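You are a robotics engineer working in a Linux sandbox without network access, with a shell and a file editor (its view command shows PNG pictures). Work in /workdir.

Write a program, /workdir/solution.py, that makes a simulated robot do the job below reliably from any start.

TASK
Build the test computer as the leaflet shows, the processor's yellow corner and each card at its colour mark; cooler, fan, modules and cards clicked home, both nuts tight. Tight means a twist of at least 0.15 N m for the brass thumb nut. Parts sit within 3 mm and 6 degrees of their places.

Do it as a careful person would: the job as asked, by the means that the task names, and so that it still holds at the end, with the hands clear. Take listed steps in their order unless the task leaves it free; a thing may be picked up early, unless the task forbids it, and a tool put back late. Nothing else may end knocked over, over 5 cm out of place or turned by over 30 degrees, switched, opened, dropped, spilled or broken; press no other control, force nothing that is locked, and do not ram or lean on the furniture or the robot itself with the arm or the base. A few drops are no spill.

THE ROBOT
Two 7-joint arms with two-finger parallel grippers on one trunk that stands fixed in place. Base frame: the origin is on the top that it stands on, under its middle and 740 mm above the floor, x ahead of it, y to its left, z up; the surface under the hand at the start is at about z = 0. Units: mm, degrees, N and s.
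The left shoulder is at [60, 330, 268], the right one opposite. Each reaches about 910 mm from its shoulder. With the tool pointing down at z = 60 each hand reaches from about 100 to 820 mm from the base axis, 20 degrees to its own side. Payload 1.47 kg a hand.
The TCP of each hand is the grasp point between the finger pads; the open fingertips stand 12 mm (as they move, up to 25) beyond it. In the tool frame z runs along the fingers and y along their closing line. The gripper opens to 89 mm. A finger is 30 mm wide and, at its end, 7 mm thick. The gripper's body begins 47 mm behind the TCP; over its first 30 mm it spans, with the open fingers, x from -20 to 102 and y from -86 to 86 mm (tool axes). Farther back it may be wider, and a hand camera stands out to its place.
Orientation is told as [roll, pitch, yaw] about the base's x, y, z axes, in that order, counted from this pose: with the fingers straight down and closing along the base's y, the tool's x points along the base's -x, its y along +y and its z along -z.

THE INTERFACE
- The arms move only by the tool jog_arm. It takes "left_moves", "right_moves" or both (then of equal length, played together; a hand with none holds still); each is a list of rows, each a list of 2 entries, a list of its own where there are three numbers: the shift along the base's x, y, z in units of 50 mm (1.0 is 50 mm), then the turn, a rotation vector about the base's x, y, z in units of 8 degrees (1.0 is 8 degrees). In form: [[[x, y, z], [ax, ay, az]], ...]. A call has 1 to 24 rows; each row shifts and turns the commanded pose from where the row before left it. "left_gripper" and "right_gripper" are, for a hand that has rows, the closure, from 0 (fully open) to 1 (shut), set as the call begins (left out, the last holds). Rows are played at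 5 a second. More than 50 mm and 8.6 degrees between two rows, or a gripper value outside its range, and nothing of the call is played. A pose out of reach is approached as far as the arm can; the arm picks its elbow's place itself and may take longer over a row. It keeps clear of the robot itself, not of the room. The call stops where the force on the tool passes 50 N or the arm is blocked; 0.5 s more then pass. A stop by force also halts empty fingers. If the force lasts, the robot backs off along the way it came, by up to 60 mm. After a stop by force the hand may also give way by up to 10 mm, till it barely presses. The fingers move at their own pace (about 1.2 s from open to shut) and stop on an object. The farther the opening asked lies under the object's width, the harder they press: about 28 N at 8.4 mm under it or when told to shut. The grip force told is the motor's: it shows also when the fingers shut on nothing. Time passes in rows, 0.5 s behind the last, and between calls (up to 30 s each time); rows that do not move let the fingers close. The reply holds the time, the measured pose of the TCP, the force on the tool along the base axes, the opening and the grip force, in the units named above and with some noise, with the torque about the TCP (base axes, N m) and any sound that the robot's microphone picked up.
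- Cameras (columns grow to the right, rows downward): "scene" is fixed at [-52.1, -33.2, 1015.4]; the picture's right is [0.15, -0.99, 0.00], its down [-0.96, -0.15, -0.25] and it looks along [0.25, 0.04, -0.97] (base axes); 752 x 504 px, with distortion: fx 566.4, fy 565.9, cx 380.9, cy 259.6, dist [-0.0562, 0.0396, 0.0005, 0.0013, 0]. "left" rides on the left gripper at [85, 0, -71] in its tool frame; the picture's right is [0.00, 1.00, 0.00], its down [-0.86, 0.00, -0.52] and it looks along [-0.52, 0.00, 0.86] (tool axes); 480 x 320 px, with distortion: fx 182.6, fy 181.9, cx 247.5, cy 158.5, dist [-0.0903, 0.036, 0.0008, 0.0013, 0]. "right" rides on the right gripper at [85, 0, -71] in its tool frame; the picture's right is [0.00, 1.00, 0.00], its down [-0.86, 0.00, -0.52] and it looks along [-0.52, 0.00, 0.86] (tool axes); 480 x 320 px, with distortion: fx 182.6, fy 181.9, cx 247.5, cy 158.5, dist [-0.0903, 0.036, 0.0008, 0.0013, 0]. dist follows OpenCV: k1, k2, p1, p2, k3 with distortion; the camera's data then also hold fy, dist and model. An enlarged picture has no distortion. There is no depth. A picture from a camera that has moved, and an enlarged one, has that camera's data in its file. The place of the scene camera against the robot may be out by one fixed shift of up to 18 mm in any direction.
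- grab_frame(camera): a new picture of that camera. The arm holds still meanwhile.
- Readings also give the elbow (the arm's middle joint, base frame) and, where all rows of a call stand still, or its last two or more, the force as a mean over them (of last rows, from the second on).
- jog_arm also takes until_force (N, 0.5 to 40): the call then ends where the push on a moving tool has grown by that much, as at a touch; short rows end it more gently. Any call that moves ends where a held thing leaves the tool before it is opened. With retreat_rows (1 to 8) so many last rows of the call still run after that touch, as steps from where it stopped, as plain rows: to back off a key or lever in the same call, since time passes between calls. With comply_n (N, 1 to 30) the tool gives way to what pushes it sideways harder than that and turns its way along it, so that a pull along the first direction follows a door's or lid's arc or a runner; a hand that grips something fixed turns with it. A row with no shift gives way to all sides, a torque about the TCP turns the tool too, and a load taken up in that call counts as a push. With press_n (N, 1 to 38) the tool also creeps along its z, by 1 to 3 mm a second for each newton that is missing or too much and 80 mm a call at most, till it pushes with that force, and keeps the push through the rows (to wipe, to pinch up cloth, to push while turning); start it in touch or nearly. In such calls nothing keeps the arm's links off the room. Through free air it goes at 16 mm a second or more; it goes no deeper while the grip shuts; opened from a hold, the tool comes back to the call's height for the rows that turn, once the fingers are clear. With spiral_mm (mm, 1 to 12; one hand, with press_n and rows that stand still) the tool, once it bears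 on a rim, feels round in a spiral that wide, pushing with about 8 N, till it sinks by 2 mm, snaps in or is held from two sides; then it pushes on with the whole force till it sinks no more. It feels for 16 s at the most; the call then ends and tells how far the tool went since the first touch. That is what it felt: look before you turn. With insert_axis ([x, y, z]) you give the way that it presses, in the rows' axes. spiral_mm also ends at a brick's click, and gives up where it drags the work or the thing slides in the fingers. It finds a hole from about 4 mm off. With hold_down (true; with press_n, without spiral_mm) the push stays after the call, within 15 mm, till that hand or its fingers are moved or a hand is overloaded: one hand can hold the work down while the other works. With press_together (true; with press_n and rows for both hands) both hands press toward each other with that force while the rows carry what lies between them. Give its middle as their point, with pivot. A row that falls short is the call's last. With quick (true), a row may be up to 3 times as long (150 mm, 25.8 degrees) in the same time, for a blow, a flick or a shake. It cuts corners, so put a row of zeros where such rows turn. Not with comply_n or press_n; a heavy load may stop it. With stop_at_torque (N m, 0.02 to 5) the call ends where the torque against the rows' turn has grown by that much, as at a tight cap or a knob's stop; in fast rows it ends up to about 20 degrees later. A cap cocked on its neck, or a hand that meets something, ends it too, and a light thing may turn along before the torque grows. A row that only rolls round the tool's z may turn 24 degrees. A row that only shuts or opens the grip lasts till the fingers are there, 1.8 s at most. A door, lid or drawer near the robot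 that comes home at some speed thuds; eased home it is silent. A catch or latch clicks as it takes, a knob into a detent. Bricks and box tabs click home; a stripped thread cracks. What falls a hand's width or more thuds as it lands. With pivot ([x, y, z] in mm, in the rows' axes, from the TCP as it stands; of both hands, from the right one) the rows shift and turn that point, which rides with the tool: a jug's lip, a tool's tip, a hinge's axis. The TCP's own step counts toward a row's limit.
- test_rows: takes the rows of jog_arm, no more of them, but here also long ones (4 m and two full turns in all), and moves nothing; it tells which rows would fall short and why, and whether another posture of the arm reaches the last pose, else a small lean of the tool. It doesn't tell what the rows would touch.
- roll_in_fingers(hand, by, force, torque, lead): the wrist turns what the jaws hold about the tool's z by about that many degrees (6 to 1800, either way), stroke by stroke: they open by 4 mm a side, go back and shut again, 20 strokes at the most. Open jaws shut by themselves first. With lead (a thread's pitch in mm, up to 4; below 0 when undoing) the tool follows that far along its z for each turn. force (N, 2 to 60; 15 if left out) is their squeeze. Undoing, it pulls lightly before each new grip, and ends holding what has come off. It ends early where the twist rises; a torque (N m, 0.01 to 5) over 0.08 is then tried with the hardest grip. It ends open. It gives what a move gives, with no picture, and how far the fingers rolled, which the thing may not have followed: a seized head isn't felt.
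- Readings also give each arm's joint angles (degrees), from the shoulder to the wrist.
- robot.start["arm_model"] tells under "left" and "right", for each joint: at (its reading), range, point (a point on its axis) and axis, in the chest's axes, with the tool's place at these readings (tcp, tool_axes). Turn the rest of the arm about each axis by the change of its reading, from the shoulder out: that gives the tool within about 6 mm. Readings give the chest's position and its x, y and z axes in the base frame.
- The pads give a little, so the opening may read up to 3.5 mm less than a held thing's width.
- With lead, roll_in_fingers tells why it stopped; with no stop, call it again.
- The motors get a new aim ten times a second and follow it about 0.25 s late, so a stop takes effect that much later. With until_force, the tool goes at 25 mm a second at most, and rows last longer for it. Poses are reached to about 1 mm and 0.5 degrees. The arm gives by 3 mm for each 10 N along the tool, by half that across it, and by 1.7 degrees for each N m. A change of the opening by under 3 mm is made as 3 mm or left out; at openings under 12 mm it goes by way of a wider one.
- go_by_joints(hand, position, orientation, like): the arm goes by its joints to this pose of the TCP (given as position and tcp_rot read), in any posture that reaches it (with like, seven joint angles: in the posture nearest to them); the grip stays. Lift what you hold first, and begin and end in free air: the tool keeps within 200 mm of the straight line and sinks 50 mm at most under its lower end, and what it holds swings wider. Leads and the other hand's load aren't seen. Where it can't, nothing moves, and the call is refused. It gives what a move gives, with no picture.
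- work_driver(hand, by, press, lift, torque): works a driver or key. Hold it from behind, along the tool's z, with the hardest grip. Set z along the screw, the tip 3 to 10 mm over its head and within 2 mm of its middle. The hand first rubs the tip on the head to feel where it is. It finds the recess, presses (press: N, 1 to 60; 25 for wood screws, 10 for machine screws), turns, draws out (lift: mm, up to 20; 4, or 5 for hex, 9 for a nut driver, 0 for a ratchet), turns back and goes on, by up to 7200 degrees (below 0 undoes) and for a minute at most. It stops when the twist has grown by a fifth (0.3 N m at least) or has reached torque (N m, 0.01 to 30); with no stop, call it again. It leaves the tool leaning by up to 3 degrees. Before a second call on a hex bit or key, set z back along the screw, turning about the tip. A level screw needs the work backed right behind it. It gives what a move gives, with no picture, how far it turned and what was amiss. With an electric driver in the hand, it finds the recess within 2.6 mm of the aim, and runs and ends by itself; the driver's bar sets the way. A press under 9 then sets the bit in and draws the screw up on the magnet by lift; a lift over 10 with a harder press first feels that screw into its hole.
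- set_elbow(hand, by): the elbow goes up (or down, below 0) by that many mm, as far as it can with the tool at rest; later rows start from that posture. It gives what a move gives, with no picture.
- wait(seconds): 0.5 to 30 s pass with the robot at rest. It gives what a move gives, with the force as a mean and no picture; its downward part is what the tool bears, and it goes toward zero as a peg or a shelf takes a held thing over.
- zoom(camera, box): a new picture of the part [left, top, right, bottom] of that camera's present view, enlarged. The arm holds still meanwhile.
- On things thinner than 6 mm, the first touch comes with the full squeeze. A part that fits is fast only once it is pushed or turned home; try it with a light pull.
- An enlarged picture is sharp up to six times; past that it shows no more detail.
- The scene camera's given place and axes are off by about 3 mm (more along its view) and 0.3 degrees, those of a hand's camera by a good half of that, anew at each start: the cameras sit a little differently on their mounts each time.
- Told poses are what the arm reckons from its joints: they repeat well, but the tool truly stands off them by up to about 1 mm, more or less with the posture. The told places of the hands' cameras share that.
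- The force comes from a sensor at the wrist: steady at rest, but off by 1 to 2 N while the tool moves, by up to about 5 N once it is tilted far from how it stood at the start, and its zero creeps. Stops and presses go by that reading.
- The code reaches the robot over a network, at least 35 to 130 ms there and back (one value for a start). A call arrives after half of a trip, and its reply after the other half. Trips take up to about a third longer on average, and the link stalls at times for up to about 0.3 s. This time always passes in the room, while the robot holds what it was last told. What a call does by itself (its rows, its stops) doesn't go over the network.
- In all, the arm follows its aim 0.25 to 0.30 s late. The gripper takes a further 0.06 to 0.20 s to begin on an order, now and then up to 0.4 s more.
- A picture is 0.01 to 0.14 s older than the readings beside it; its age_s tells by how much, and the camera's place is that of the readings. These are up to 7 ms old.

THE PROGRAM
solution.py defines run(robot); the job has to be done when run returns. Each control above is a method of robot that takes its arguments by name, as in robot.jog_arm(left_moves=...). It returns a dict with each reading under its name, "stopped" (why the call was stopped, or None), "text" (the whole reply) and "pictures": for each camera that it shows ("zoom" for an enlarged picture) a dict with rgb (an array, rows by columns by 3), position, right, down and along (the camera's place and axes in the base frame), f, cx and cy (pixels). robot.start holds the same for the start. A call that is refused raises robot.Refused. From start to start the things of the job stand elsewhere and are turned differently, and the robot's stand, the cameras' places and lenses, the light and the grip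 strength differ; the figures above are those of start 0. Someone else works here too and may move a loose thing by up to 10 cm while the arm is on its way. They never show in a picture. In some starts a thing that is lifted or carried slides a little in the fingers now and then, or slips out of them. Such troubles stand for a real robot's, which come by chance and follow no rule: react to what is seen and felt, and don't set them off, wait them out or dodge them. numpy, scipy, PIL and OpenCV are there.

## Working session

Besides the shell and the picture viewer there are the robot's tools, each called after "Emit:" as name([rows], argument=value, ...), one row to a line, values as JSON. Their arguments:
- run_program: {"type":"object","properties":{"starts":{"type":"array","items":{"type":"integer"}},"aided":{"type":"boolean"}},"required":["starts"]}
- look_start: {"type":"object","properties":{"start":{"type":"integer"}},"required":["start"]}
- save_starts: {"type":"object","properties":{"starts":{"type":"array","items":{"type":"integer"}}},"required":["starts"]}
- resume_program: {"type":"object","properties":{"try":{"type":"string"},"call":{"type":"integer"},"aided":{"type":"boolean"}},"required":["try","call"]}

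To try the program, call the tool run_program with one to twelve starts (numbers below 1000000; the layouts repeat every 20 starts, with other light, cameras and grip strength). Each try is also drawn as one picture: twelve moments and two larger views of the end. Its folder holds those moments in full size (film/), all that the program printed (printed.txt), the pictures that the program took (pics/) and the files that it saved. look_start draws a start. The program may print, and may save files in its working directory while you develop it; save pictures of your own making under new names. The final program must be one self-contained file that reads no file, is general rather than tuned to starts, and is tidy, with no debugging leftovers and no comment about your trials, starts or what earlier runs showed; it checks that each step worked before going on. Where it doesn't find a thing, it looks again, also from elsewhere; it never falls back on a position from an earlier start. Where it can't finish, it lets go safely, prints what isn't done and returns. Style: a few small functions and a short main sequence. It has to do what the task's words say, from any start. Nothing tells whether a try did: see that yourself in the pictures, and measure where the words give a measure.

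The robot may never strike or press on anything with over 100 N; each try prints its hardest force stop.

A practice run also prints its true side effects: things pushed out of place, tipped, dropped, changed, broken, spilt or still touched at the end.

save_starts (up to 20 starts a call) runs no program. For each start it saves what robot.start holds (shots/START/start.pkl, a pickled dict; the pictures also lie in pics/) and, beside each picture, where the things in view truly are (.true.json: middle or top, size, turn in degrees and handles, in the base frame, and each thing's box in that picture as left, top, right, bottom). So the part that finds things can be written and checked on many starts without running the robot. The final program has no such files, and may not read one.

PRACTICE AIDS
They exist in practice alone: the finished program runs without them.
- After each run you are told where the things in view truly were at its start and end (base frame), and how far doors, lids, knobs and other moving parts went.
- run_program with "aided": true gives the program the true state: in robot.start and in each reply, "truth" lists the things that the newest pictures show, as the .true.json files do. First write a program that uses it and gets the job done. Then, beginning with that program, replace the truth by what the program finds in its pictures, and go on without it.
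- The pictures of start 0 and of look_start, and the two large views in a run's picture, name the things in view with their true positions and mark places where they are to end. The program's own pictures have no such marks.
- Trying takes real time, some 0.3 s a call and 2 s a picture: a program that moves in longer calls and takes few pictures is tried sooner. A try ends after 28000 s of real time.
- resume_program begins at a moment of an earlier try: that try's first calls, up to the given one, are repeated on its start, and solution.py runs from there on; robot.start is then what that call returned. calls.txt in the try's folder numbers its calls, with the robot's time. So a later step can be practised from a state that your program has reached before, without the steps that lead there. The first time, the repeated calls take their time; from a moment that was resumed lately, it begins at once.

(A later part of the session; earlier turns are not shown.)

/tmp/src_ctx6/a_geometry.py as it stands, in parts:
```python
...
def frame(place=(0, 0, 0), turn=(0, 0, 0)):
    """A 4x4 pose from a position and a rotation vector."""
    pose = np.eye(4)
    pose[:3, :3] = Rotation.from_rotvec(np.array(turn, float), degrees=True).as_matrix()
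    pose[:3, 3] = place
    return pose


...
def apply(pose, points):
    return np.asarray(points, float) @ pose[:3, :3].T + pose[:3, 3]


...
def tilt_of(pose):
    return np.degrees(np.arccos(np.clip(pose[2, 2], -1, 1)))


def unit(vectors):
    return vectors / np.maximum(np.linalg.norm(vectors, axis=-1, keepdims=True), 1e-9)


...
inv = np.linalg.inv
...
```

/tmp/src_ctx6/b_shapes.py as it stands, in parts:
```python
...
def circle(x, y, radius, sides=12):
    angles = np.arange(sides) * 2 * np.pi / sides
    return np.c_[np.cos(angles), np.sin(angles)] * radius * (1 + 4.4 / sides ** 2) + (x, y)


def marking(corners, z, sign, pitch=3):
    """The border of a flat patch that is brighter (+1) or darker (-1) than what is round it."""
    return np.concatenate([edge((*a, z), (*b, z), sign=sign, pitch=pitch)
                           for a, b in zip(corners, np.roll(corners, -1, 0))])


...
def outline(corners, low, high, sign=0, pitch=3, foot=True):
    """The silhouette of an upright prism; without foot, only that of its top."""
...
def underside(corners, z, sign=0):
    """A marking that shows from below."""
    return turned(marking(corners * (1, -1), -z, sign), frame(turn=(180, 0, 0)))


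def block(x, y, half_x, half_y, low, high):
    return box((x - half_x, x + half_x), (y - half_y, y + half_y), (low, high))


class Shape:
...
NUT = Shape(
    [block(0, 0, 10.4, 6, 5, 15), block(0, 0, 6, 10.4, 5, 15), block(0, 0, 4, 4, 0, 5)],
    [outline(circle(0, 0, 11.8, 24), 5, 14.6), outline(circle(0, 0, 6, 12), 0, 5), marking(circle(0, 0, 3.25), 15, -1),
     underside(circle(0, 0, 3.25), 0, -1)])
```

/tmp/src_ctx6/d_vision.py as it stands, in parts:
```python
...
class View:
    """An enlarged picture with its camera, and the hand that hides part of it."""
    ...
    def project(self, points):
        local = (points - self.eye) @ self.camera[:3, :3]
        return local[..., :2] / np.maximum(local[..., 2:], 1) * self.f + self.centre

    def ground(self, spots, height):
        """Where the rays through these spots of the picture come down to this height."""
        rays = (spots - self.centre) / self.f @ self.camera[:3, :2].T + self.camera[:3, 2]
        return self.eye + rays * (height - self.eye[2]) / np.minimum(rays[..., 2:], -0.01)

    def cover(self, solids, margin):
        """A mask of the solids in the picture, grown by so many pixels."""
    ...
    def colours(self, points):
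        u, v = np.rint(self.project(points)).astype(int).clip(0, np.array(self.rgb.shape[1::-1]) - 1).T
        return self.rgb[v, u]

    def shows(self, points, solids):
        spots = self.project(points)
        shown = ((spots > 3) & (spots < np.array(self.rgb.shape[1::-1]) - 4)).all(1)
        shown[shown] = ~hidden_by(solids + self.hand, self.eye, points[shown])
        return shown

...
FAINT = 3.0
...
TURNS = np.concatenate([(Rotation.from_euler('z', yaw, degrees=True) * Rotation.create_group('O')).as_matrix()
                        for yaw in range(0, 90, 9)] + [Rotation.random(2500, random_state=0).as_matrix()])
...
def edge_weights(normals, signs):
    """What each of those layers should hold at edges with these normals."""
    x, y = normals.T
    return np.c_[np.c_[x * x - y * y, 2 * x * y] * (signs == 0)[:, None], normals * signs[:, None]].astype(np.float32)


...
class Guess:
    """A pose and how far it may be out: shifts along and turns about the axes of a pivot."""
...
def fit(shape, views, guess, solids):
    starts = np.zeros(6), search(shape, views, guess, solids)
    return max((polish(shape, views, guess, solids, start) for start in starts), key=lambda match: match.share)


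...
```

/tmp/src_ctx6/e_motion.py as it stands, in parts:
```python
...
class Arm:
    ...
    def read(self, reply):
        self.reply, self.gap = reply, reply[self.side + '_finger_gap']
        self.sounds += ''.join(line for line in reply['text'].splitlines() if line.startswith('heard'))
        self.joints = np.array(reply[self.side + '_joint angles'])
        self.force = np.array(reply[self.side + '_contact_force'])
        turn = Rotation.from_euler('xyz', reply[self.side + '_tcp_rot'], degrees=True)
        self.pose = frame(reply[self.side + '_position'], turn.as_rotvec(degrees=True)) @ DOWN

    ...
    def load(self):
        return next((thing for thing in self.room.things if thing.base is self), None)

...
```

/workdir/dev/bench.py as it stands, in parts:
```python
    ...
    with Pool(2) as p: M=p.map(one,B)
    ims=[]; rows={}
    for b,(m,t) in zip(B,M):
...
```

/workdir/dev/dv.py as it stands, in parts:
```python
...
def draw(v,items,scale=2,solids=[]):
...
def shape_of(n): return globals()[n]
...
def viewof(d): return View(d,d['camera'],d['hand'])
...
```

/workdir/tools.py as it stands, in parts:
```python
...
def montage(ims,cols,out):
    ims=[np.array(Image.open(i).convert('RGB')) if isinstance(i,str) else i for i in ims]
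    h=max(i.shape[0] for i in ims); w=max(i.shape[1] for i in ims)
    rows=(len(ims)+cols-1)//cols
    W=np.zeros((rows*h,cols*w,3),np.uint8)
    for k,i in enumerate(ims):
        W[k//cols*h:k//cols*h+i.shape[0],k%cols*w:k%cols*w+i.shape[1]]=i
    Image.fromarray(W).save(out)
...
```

```bash
cd /workdir && python3 - <<'E'
s=open('dev/bench.py').read()
s=s.replace("    ims=[]; rows={}","    pickle.dump([(b['tag'],b['name'],tuple(m)) for b,(m,t) in zip(B,M)],open('/tmp/bench_out.pkl','wb'))\n    ims=[]; rows={}")
open('dev/bench.py','w').write(s)
E
cat > dev/exp2.py <<'E'
def edge_maps(rgb):
    smooth = cv2.GaussianBlur(rgb, (0, 0), 0.7) - cv2.GaussianBlur(rgb, (0, 0), 3)*0.7
    gx, gy = cv2.Sobel(smooth, -1, 1, 0) / 8, cv2.Sobel(smooth, -1, 0, 1) / 8
    xx, xy, yy = (gx * gx).sum(2), (gx * gy).sum(2), (gy * gy).sum(2)
    scale = 2 * cv2.GaussianBlur(xx + yy, (0, 0), 1.6) + FAINT ** 2
    root = np.sqrt(3 * scale)
    return np.dstack([(xx - yy) / scale, 2 * xy / scale, gx.sum(2) / root, gy.sum(2) / root])
E
time OMP_NUM_THREADS=1 EXP="exp1 exp2" python3 dev/bench.py
cat > dev/b3.py <<'E'
from dv import *
B=pickle.load(open('dev/bench.pkl','rb')); M=pickle.load(open('/tmp/bench_out.pkl','rb'))
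for b,(tag,name,m) in zip(B,M):
    v=viewof(b['views'][0]); sh=shape_of(name)
    mask=v.cover([(m[0],sh.boxes)],0)
    h,s,val=cv2.split(cv2.cvtColor(v.rgb,cv2.COLOR_RGB2HSV)); val=val/np.median(val)
    h,s,val=h[mask],s[mask],val[mask]
    print('%-16s %-4s %s'%(tag,name[:4],'NEG' if b['centre'] is None else '   '),'%.2f %.2f'%(m[1],m[3]),'purple %.2f brass %.2f dark %.2f lightgrey %.2f'%(((h>280)&(h<355)&(s>.25)).mean(),((h>25)&(h<65)&(s>.35)).mean(),(val<.6).mean(),((val>.6)&(s<.25)).mean()))
E
python3 dev/b3.py
```

```text
COOLER 0.65/0.31/0.25(0+1) 0.64/0.32/0.18(0+3) 0.71/0.57/0.44(15-1) 0.72/0.46/0.34(0+3) 0.79/0.62/0.49(15-0)
FAN 0.92/0.86/0.81(0+1) 0.85/0.72/0.41(0+1) 0.74/0.71/0.33(0+1) 0.81/0.68/0.45(0+2) 1.00/0.99/1.00(0+0) 0.96/0.93/0.84(0+1)
NUT 0.95/0.87/0.89(44+1) 0.96/0.89/0.91(0+1) 0.90/0.85/0.85(44+3) 0.87/0.76/0.76(44+3) 0.86/0.77/0.68(0+2) 0.88/0.81/0.79(0+5) 0.82/0.76/0.76(51+1) 0.78/0.71/0.68(51+2) [BAD 104 #43 t40/90 e2 0.51/0.43/0.39] [BAD 104 #44 t173/90 e9 0.46/0.34/0.30] [BAD 105 #41 t152/90 e3 0.47/0.28/0.31] 0.71/0.55/0.45(90+6) 0.84/0.77/0.71(53+2)
NUT near 0.69/0.61/0.58(44-0) 0.77/0.71/0.64(44+0) 0.70/0.65/0.55(0+2) 0.56/0.53/0.28(51-2)
PROCESSOR 0.94/0.92/0.88(0+1) 0.91/0.86/0.77(21-1)
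FAN near 0.86/0.74/0.53(0+3)
COOLER near 0.58/0.25/0.11(15-1)
NEG COO 0.72/0.02/0.04 FAN 0.51/0.44/0.21 FAN 0.41/0.29/0.09 FAN 0.95/0.38/0.57 NUT 0.63/0.00/0.15 COO 0.68/0.04/0.05 NUT 0.50/0.00/0.17 NUT 0.57/0.09/0.18 COO 0.72/0.50/0.34 PRO 0.66/0.03/0.36 COO 0.79/0.74/0.35 PRO 0.76/0.66/0.38 FAN 0.74/0.57/0.57 PRO 0.88/0.02/0.72 FAN 0.58/0.37/0.29 PRO 0.92/0.02/0.77
time 5.102708717187245
40 r  far        COOL     0.65 0.31 purple 0.00 brass 0.00 dark 0.34 lightgrey 0.66
40 r  far        FAN      0.92 0.86 purple 0.01 brass 0.01 dark 0.77 lightgrey 0.23
40 r  far        NUT      0.95 0.87 purple 0.00 brass 0.98 dark 0.08 lightgrey 0.00
40 r near        NUT      0.69 0.61 purple 0.00 brass 0.98 dark 0.02 lightgrey 0.01
40 r  far        NUT      0.96 0.89 purple 0.00 brass 0.60 dark 0.08 lightgrey 0.02
40 r  far        PROC     0.94 0.92 purple 0.00 brass 0.04 dark 0.04 lightgrey 0.91
40 r  far        PROC     0.91 0.86 purple 0.01 brass 0.05 dark 0.13 lightgrey 0.79
40 r  far        NUT      0.90 0.85 purple 0.00 brass 0.97 dark 0.09 lightgrey 0.01
41 r  far        FAN      0.85 0.72 purple 0.00 brass 0.00 dark 0.75 lightgrey 0.25
41 r  far        NUT      0.87 0.76 purple 0.00 brass 0.95 dark 0.14 lightgrey 0.01
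41 r near        NUT      0.77 0.71 purple 0.00 brass 0.92 dark 0.06 lightgrey 0.03
41 r  far        NUT      0.86 0.77 purple 0.00 brass 0.11 dark 0.03 lightgrey 0.84
41 r  far        FAN      0.74 0.71 purple 0.00 brass 0.00 dark 0.86 lightgrey 0.14
41 l  far        FAN      0.81 0.68 purple 0.02 brass 0.01 dark 0.79 lightgrey 0.20
41 r near        FAN      0.86 0.74 purple 0.00 brass 0.00 dark 0.74 lightgrey 0.26
41 r  far        NUT      0.88 0.81 purple 0.00 brass 0.11 dark 0.04 lightgrey 0.85
41 l near        NUT      0.70 0.65 purple 0.00 brass 0.88 dark 0.19 lightgrey 0.02
42 r  far        COOL     0.64 0.32 purple 0.00 brass 0.00 dark 0.42 lightgrey 0.58
43 r  far        NUT      0.82 0.76 purple 0.00 brass 0.93 dark 0.14 lightgrey 0.02
43 r near        NUT      0.56 0.53 purple 0.00 brass 0.98 dark 0.02 lightgrey 0.00
44 r  far        COOL     0.71 0.57 purple 0.00 brass 0.00 dark 0.45 lightgrey 0.46
44 r near        COOL     0.58 0.25 purple 0.00 brass 0.00 dark 0.46 lightgrey 0.52
100 #42          COOL NEG 0.72 0.02 purple 0.00 brass 0.00 dark 0.33 lightgrey 0.05
100 #43          FAN  NEG 0.51 0.44 purple 0.00 brass 0.02 dark 0.11 lightgrey 0.16
100 #44          FAN  NEG 0.41 0.29 purple 0.00 brass 0.28 dark 0.30 lightgrey 0.12
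100 #45          FAN  NEG 0.95 0.38 purple 0.00 brass 0.00 dark 0.75 lightgrey 0.20
104 #43          NUT  NEG 0.63 0.00 purple 0.00 brass 0.00 dark 0.18 lightgrey 0.82
100 #42          COOL NEG 0.68 0.04 purple 0.00 brass 0.00 dark 0.27 lightgrey 0.73
100 #43          FAN      1.00 0.99 purple 0.00 brass 0.01 dark 0.80 lightgrey 0.19
101 #41          FAN      0.96 0.93 purple 0.00 brass 0.00 dark 0.80 lightgrey 0.20
102 #41          COOL     0.72 0.46 purple 0.00 brass 0.00 dark 0.44 lightgrey 0.56
103 #40          NUT      0.78 0.71 purple 0.00 brass 0.93 dark 0.14 lightgrey 0.02
104 #41          COOL     0.79 0.62 purple 0.00 brass 0.02 dark 0.53 lightgrey 0.44
104 #43          NUT      0.51 0.43 purple 0.00 brass 0.84 dark 0.10 lightgrey 0.08
104 #44          NUT      0.46 0.34 purple 0.00 brass 0.61 dark 0.06 lightgrey 0.29
105 #41          NUT      0.47 0.28 purple 0.00 brass 0.76 dark 0.02 lightgrey 0.21
105 #42          NUT  NEG 0.50 0.00 purple 0.00 brass 0.00 dark 0.24 lightgrey 0.76
105 #43          NUT  NEG 0.57 0.09 purple 0.00 brass 0.00 dark 0.24 lightgrey 0.76
105 #44          NUT      0.71 0.55 purple 0.00 brass 0.96 dark 0.07 lightgrey 0.02
108 #41          NUT      0.84 0.77 purple 0.00 brass 0.95 dark 0.13 lightgrey 0.02
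100 #43 on FAN   COOL NEG 0.72 0.50 purple 0.00 brass 0.01 dark 0.72 lightgrey 0.26
100 #43 on FAN   PROC NEG 0.66 0.03 purple 0.00 brass 0.00 dark 0.74 lightgrey 0.23
101 #41 on FAN   COOL NEG 0.79 0.74 purple 0.00 brass 0.00 dark 0.69 lightgrey 0.31
101 #41 on FAN   PROC NEG 0.76 0.66 purple 0.00 brass 0.00 dark 0.77 lightgrey 0.23
102 #41 on COO   FAN  NEG 0.74 0.57 purple 0.00 brass 0.00 dark 0.46 lightgrey 0.54
102 #41 on COO   PROC NEG 0.88 0.02 purple 0.00 brass 0.00 dark 0.50 lightgrey 0.50
104 #41 on COO   FAN  NEG 0.58 0.37 purple 0.00 brass 0.00 dark 0.39 lightgrey 0.51
104 #41 on COO   PROC NEG 0.92 0.02 purple 0.00 brass 0.04 dark 0.66 lightgrey 0.34
real	2m5.597s
user	3m49.850s
sys	0m14.318s
```

```bash
cd /workdir && cat > dev/b4.py <<'E'
from dv import *
B=pickle.load(open('dev/bench.pkl','rb')); M=pickle.load(open('/tmp/bench_out.pkl','rb')); ims=[]
for b,(tag,name,m) in zip(B,M):
    if name=='PROCESSOR' and b['centre'] is not None or name=='NUT' and b['tilt']==90 and b['centre'] is not None or tag=='100 #45' and name=='FAN':
        v=viewof(b['views'][0]); sh=shape_of(name)
        print(tag,name,v.colours(apply(m[0],[(18,18,2.6),(0,8,4.6),(-18,18,2.6)])).tolist(), np.linalg.norm(apply(m[0],sh.middle)-v.eye), b['centre'] is not None and np.linalg.norm(b['centre']-v.eye))
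        u=(v.project(b['place'])*3).round().astype(int)
        ims.append(cv2.copyMakeBorder(draw(v,[(sh,m[0])],3,b['solids']),180,180,180,180,0)[u[1]:u[1]+360,u[0]:u[0]+360].copy())
montage(ims,4,'v/a.png')
E
python3 dev/b4.py
```

```text
40 r  far PROCESSOR [[160.0, 137.0, 148.0], [251.0, 251.0, 251.0], [160.0, 134.0, 150.0]] 599.5123352714513 600.171968601496
40 r  far PROCESSOR [[103.0, 78.0, 98.0], [198.0, 186.0, 165.0], [117.0, 89.0, 109.0]] 599.3877229247345 598.2964629169612
100 #45 FAN [[68.0, 70.0, 69.0], [31.0, 33.0, 31.0], [58.0, 60.0, 59.0]] 582.5278667497803 False
104 #43 NUT [[174.0, 164.0, 154.0], [50.0, 30.0, 6.0], [165.0, 192.0, 210.0]] 602.3800984148519 605.2850314145278
104 #44 NUT [[121.0, 117.0, 109.0], [126.0, 118.0, 112.0], [119.0, 115.0, 107.0]] 907.3635282253101 907.9021486007189
105 #41 NUT [[124.0, 128.0, 124.0], [105.0, 82.0, 31.0], [94.0, 98.0, 93.0]] 620.1509155064826 622.2750259412686
105 #44 NUT [[78.0, 79.0, 75.0], [110.0, 85.0, 43.0], [105.0, 104.0, 102.0]] 904.1694415194601 908.3353531748893
```

View /workdir/v/a.png

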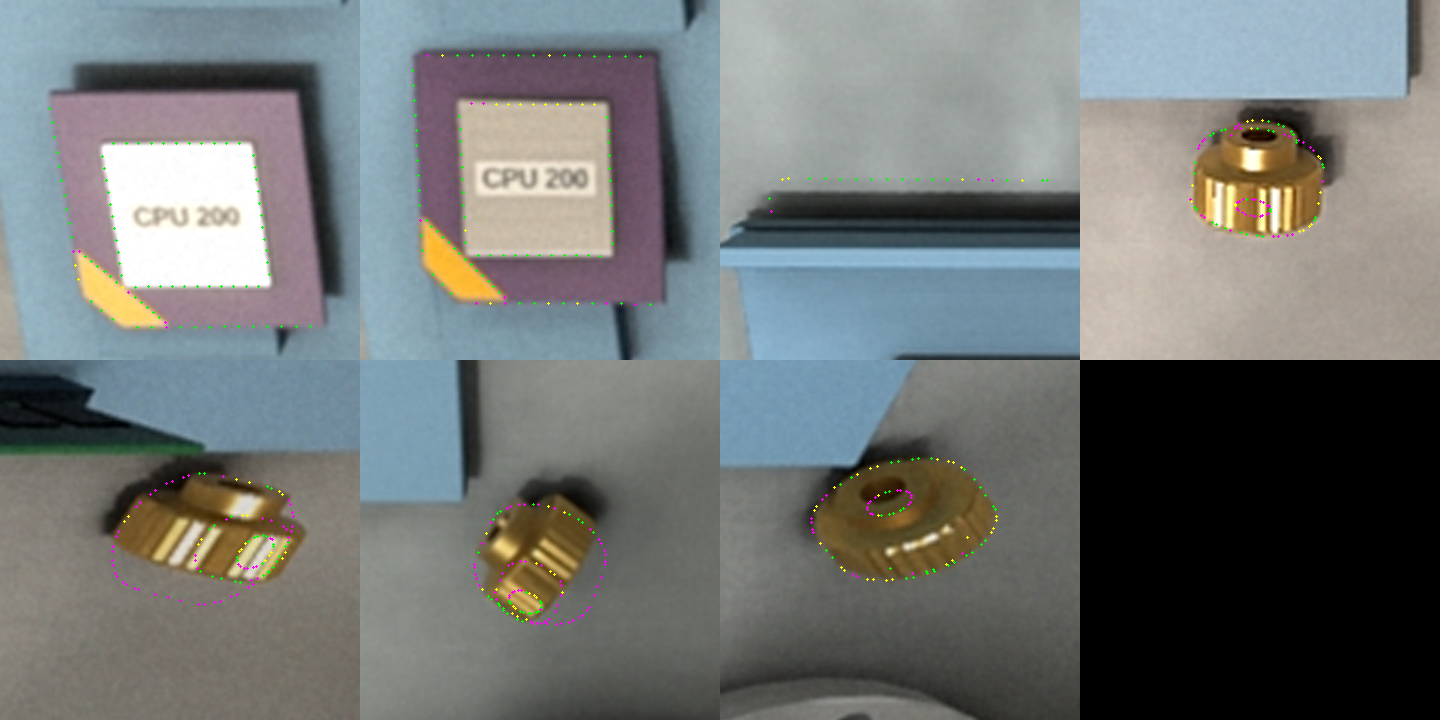

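```bash
cd /workdir && cat > dev/exp3.py <<'E'
def likely_poses(shape, view, place, reach):
    pixels = view.f / np.linalg.norm(place - view.eye)
    shrink = max(shape.radius * pixels / 16, 1)
    logs = 60 * np.log(view.rgb + 30)
    maps = sum(edge_maps(cv2.GaussianBlur(picture, (0, 0), shrink / 3) - 0.7 * cv2.GaussianBlur(picture, (0, 0), 3 * shrink))
               for picture in (view.rgb, 3 * (logs - logs.mean(2, keepdims=True))))
    maps = cv2.GaussianBlur(maps, (0, 0), 0.8 * shrink)
    steps = np.arange(-reach * pixels, reach * pixels, 1.5 * shrink)
    shifts = np.stack(np.meshgrid(steps, steps), -1).reshape(-1, 2)
    edges, found = np.random.default_rng(0).permutation(shape.edges)[:300], []
    for turn in TURNS:
        sight = unit((view.eye - place) @ turn + shape.middle - edges[:, :3])
        left, right = ((edges[:, k:k + 3] * sight).sum(1) > 1e-6 for k in (6, 9))
        rows, left = edges[left != right], left[left != right]
        points = (rows[:, :3] - shape.middle) @ turn.T + place
        spots = view.project(points)
        normals = unit(view.project(points + rows[:, 3:6] @ turn.T * 0.1) - spots)[:, ::-1] * (1, -1)
        grid = (spots + shifts[:, None]).astype(np.float32)
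        layers = cv2.remap(maps, grid, None, cv2.INTER_NEAREST).reshape(len(shifts), -1)
        scores = layers @ edge_weights(normals, 0 * rows[:, 12]).ravel() / np.sqrt(len(rows) + 10)
        found.append((scores.max(), scores.argmax(), turn))
    found.sort(key=lambda entry: -entry[0])
    axes = slice(2 * (shape is NUT), 3)
    for low, high in itertools.pairwise((0, 5, 30, 75, 105, 175, 181)):
        taken = []
        for _, shift, turn in found:
            if low <= tilt_of(turn) < high and len(taken) < 4 and all(np.abs(turn - other)[:, axes].max() > 0.3 for other in taken):
                taken.append(turn)
                pose = frame(view.ground(view.project(place) + shifts[shift], place[2]) - turn @ shape.middle)
                pose[:3, :3] = turn
                yield pose
E
time OMP_NUM_THREADS=1 EXP="exp1 exp3" python3 dev/bench.py
```

```text
COOLER 0.69/0.55/0.44(0+4) 0.64/0.32/0.18(0+3) 0.72/0.58/0.45(15-1) 0.72/0.46/0.35(0+3) 0.77/0.60/0.47(15-0)
FAN 0.91/0.84/0.79(0+2) 0.85/0.72/0.41(0+1) 0.74/0.71/0.36(0+3) 0.81/0.68/0.45(0+2) 1.00/0.99/1.00(0+2) 0.96/0.93/0.84(0+1)
NUT 0.95/0.87/0.89(44+1) 0.96/0.89/0.91(0+1) 0.89/0.84/0.85(44+2) 0.86/0.78/0.79(44+3) 0.85/0.76/0.71(0+4) 0.94/0.86/0.84(0+3) 0.80/0.74/0.75(51+1) 0.77/0.69/0.68(51+2) [BAD 104 #43 t71/90 e7 0.52/0.49/0.32] 0.49/0.46/0.41(90-2) 0.45/0.39/0.39(90-0) [BAD 105 #44 t159/90 e2 0.64/0.58/0.41] 0.76/0.66/0.63(53+2)
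NUT near 0.69/0.59/0.53(44-0) 0.77/0.70/0.64(44-0) 0.67/0.63/0.49(0+1) 0.64/0.57/0.50(51-0)
PROCESSOR 0.94/0.92/0.88(0+0) 0.91/0.86/0.77(21-1)
FAN near 0.86/0.74/0.53(0+1)
COOLER near 0.58/0.26/0.11(15-1)
NEG COO 0.64/0.04/0.04 FAN 0.54/0.00/0.31 FAN 0.75/0.67/0.59 FAN 0.91/0.02/0.82 NUT 0.75/0.00/0.18 COO 0.68/0.04/0.05 NUT 0.51/0.15/0.27 NUT 0.56/0.33/0.51 COO 0.75/0.48/0.43 PRO 0.70/0.56/0.34 COO 0.65/0.53/0.33 PRO 0.73/0.67/0.39 FAN 0.70/0.65/0.53 PRO 0.93/0.01/0.77 FAN 0.77/0.27/0.25 PRO 0.88/0.01/0.61
time 5.004577110211055
real	2m3.572s
user	3m46.052s
sys	0m13.409s
```

```bash
cd /workdir && sed -i 's/if name==.PROCESSOR. and b\[.centre.\] is not None or /if /; s/ or tag==.100 #45. and name==.FAN.//' dev/b4.py && python3 dev/b4.py >/dev/null && echo ok
```

```text
ok
```

View /workdir/v/a.png

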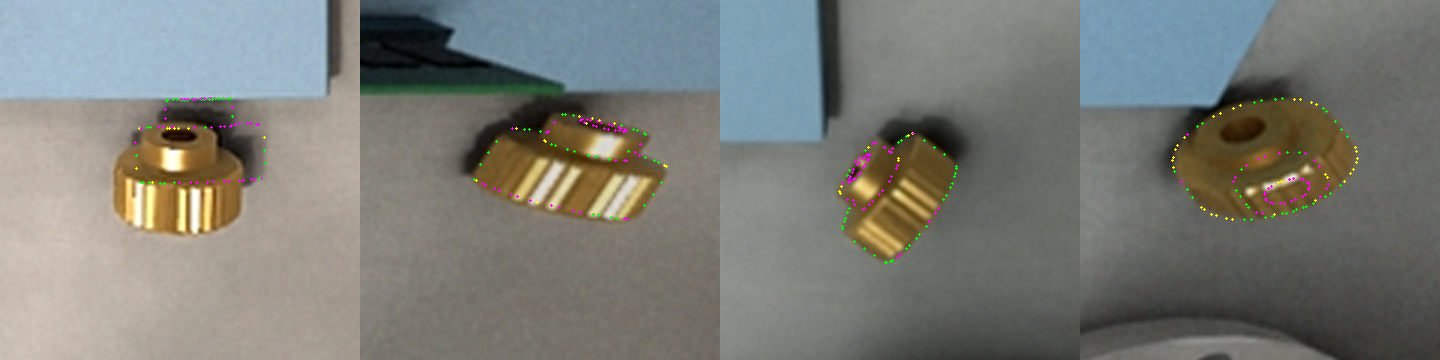

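```bash
cd /workdir && cat > dev/exp4.py <<'E'
NUT = Shape(
    [block(0, 0, 10.4, 6, 5, 15), block(0, 0, 6, 10.4, 5, 15), block(0, 0, 4, 4, 0, 5)],
    [outline(circle(0, 0, 11.8, 24), 5, 14.6), outline(circle(0, 0, 6, 12), 0, 5), marking(circle(0, 0, 3.25), 15, -1),
     underside(circle(0, 0, 3.25), 0, -1)])
NUT.edges=NUT.edges[~((NUT.edges[:,2]==5)&(np.hypot(*NUT.edges[:,:2].T)<7))]
def _edges(self, shape, pose, solids):
        points = apply(pose, shape.edges[:, :3])
        sight = unit(apply(inv(pose), self.eye) - shape.edges[:, :3])
        left, right = ((shape.edges[:, k:k + 3] * sight).sum(1) for k in (6, 9))
        grazed = (right == 0) & (left < 0.25)
        left, right = left > 1e-6, right > 1e-6
        keep = (left != right) & ~grazed & (np.abs((shape.edges[:, 3:6] * sight).sum(1)) < 0.97)
        keep[keep] = self.shows(points[keep], solids + [(pose, shape.boxes)])
        rows, points = shape.edges[keep], points[keep]
        along = unit(self.project(points + rows[:, 3:6] @ pose[:3, :3].T * 0.1) - self.project(points))
        return rows[:, :3], along[:, ::-1] * (1, -1), rows[:, 12] * np.where(left[keep], 1, -1)
View.edges=_edges
from scipy.ndimage import gaussian_filter
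def contrast(view, shape, pose):
    logs = np.log(view.rgb + 30)
    colours = np.dstack([logs.mean(2) / 3, logs[..., 0] - logs[..., 1], logs[..., 1] - logs[..., 2]])
    hull = np.zeros(logs.shape[:2], np.uint8)
    cv2.fillConvexPoly(hull, cv2.convexHull(np.rint(view.project(apply(pose, shape.hull))).astype(np.int32)), 1)
    away = cv2.distanceTransform(1 - hull, cv2.DIST_L2, 3)
    regions = view.cover([(pose, shape.boxes)], -1), (away > 1.5) & (away < 2.5 + 0.1 * np.sqrt(hull.sum()))
    counts = [gaussian_filter(np.histogramdd(colours[region], 24, [(1.1, 1.9), (-0.9, 0.9), (-0.9, 0.9)])[0], 0.6) / max(region.sum(), 1) for region in regions]
    return 1 - np.minimum(*counts).sum()
Match2 = namedtuple('Match2', 'pose share merit e2 c w')
def recognise(room, part, views, place):
    shape, solids, slack = part.shape, room.solids(part), 1 + part.shape.radius / 15

    def refit(pose, views):
        pivot = frame(apply(pose, shape.middle) - views[0].eye) @ views[0].camera
        m = fit(shape, views, Guess(pose, pivot, (slack, slack, 6, 7, 7, 7)), solids)
        c = np.mean([contrast(view, shape, m.pose) for view in views])
        return Match2(*m[:4], c, (m.share + m.e2) / 2 * c**2 * (1 - 0.1 * (tilt_of(m.pose) > 25 and shape is not NUT)))

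    worth=lambda m:m.w
    matches = sorted((refit(pose, views[:1]) for pose in likely_poses(shape, views[0], place, 5 + 7 * slack)), key=worth)
    return max((refit(match.pose, views) for match in matches[-8:]), key=worth)
E
time OMP_NUM_THREADS=1 EXP="exp1 exp3 exp4" python3 dev/bench.py
```

```text
COOLER [BAD 40 r  far t75/0 e8 0.57/0.51/0.56/0.15] 0.64/0.32/0.61/0.18(0+3) 0.72/0.58/0.75/0.36(15-1) 0.71/0.46/0.66/0.25(0+3) 0.77/0.60/0.76/0.40(15-0)
FAN 0.91/0.84/0.93/0.75(0+1) 0.85/0.72/0.86/0.58(0+1) 0.74/0.71/0.72/0.37(0+3) 0.81/0.68/0.83/0.52(0+2) 1.00/0.99/0.94/0.87(0+0) 0.96/0.93/0.94/0.83(0+1)
NUT 0.93/0.86/1.00/0.89(44+1) 0.96/0.89/1.00/0.93(0+1) 0.90/0.85/1.00/0.87(44+3) 0.86/0.78/1.00/0.82(44+3) 0.85/0.76/1.00/0.80(0+4) 0.94/0.86/1.00/0.89(0+3) 0.80/0.74/1.00/0.76(51+1) 0.77/0.69/1.00/0.73(51+2) 0.47/0.41/0.98/0.42(90+9) 0.68/0.53/0.98/0.58(90-2) 0.76/0.68/1.00/0.72(90-0) [BAD 105 #44 t54/90 e3 0.68/0.60/1.00/0.64] 0.76/0.66/1.00/0.71(53+2)
NUT near 0.69/0.61/0.99/0.64(44-0) 0.77/0.71/0.99/0.73(44+0) 0.67/0.63/1.00/0.65(0+1) 0.64/0.57/0.98/0.58(51-0)
PROCESSOR 0.94/0.92/0.98/0.90(0+0) 0.94/0.91/0.98/0.90(21-5)
FAN near 0.86/0.74/0.83/0.55(0+2)
COOLER near 0.58/0.26/0.72/0.22(15-1)
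NEG COO 0.43/0.19/0.42/0.05 FAN 0.54/0.00/0.52/0.07 FAN 0.78/0.57/0.75/0.35 FAN 0.93/0.02/0.75/0.24 NUT 0.59/0.10/0.48/0.08 COO 0.74/0.46/0.66/0.23 NUT 0.53/0.14/0.50/0.09 NUT 0.54/0.42/0.57/0.16 COO 0.75/0.48/0.68/0.25 PRO 0.70/0.56/0.61/0.21 COO 0.53/0.48/0.81/0.30 PRO 0.67/0.65/0.67/0.27 FAN 0.88/0.65/0.36/0.09 PRO 0.90/0.01/0.45/0.08 FAN 0.84/0.65/0.39/0.10 PRO 0.67/0.27/0.64/0.17
time 5.034975389639537
real	2m3.442s
user	3m47.571s
sys	0m13.278s
```

```bash
cd /workdir && cat > dev/b4.py <<'E'
import os,dv
for x in os.environ.get("EXP","").split(): exec(open("dev/%s.py"%x).read(),vars(dv))
from dv import *
B=pickle.load(open('dev/bench.pkl','rb')); M=pickle.load(open('/tmp/bench_out.pkl','rb')); ims=[]
for b,(tag,name,m) in zip(B,M):
    if name==sys.argv[1] and b['centre'] is not None:
      for d in b['views']:
        v=viewof(d); sh=shape_of(name)
        z=3 if len(b['views'])==1 else 2
        u=(v.project(b['place'])*z).round().astype(int)
        ims.append(cv2.copyMakeBorder(draw(v,[(sh,m[0])],z,b['solids']),230,230,230,230,0)[u[1]:u[1]+460,u[0]:u[0]+460].copy())
montage(ims,4,'v/a.png')
E
EXP="exp1 exp3 exp4" python3 dev/b4.py COOLER
```

```text
(no output)
```

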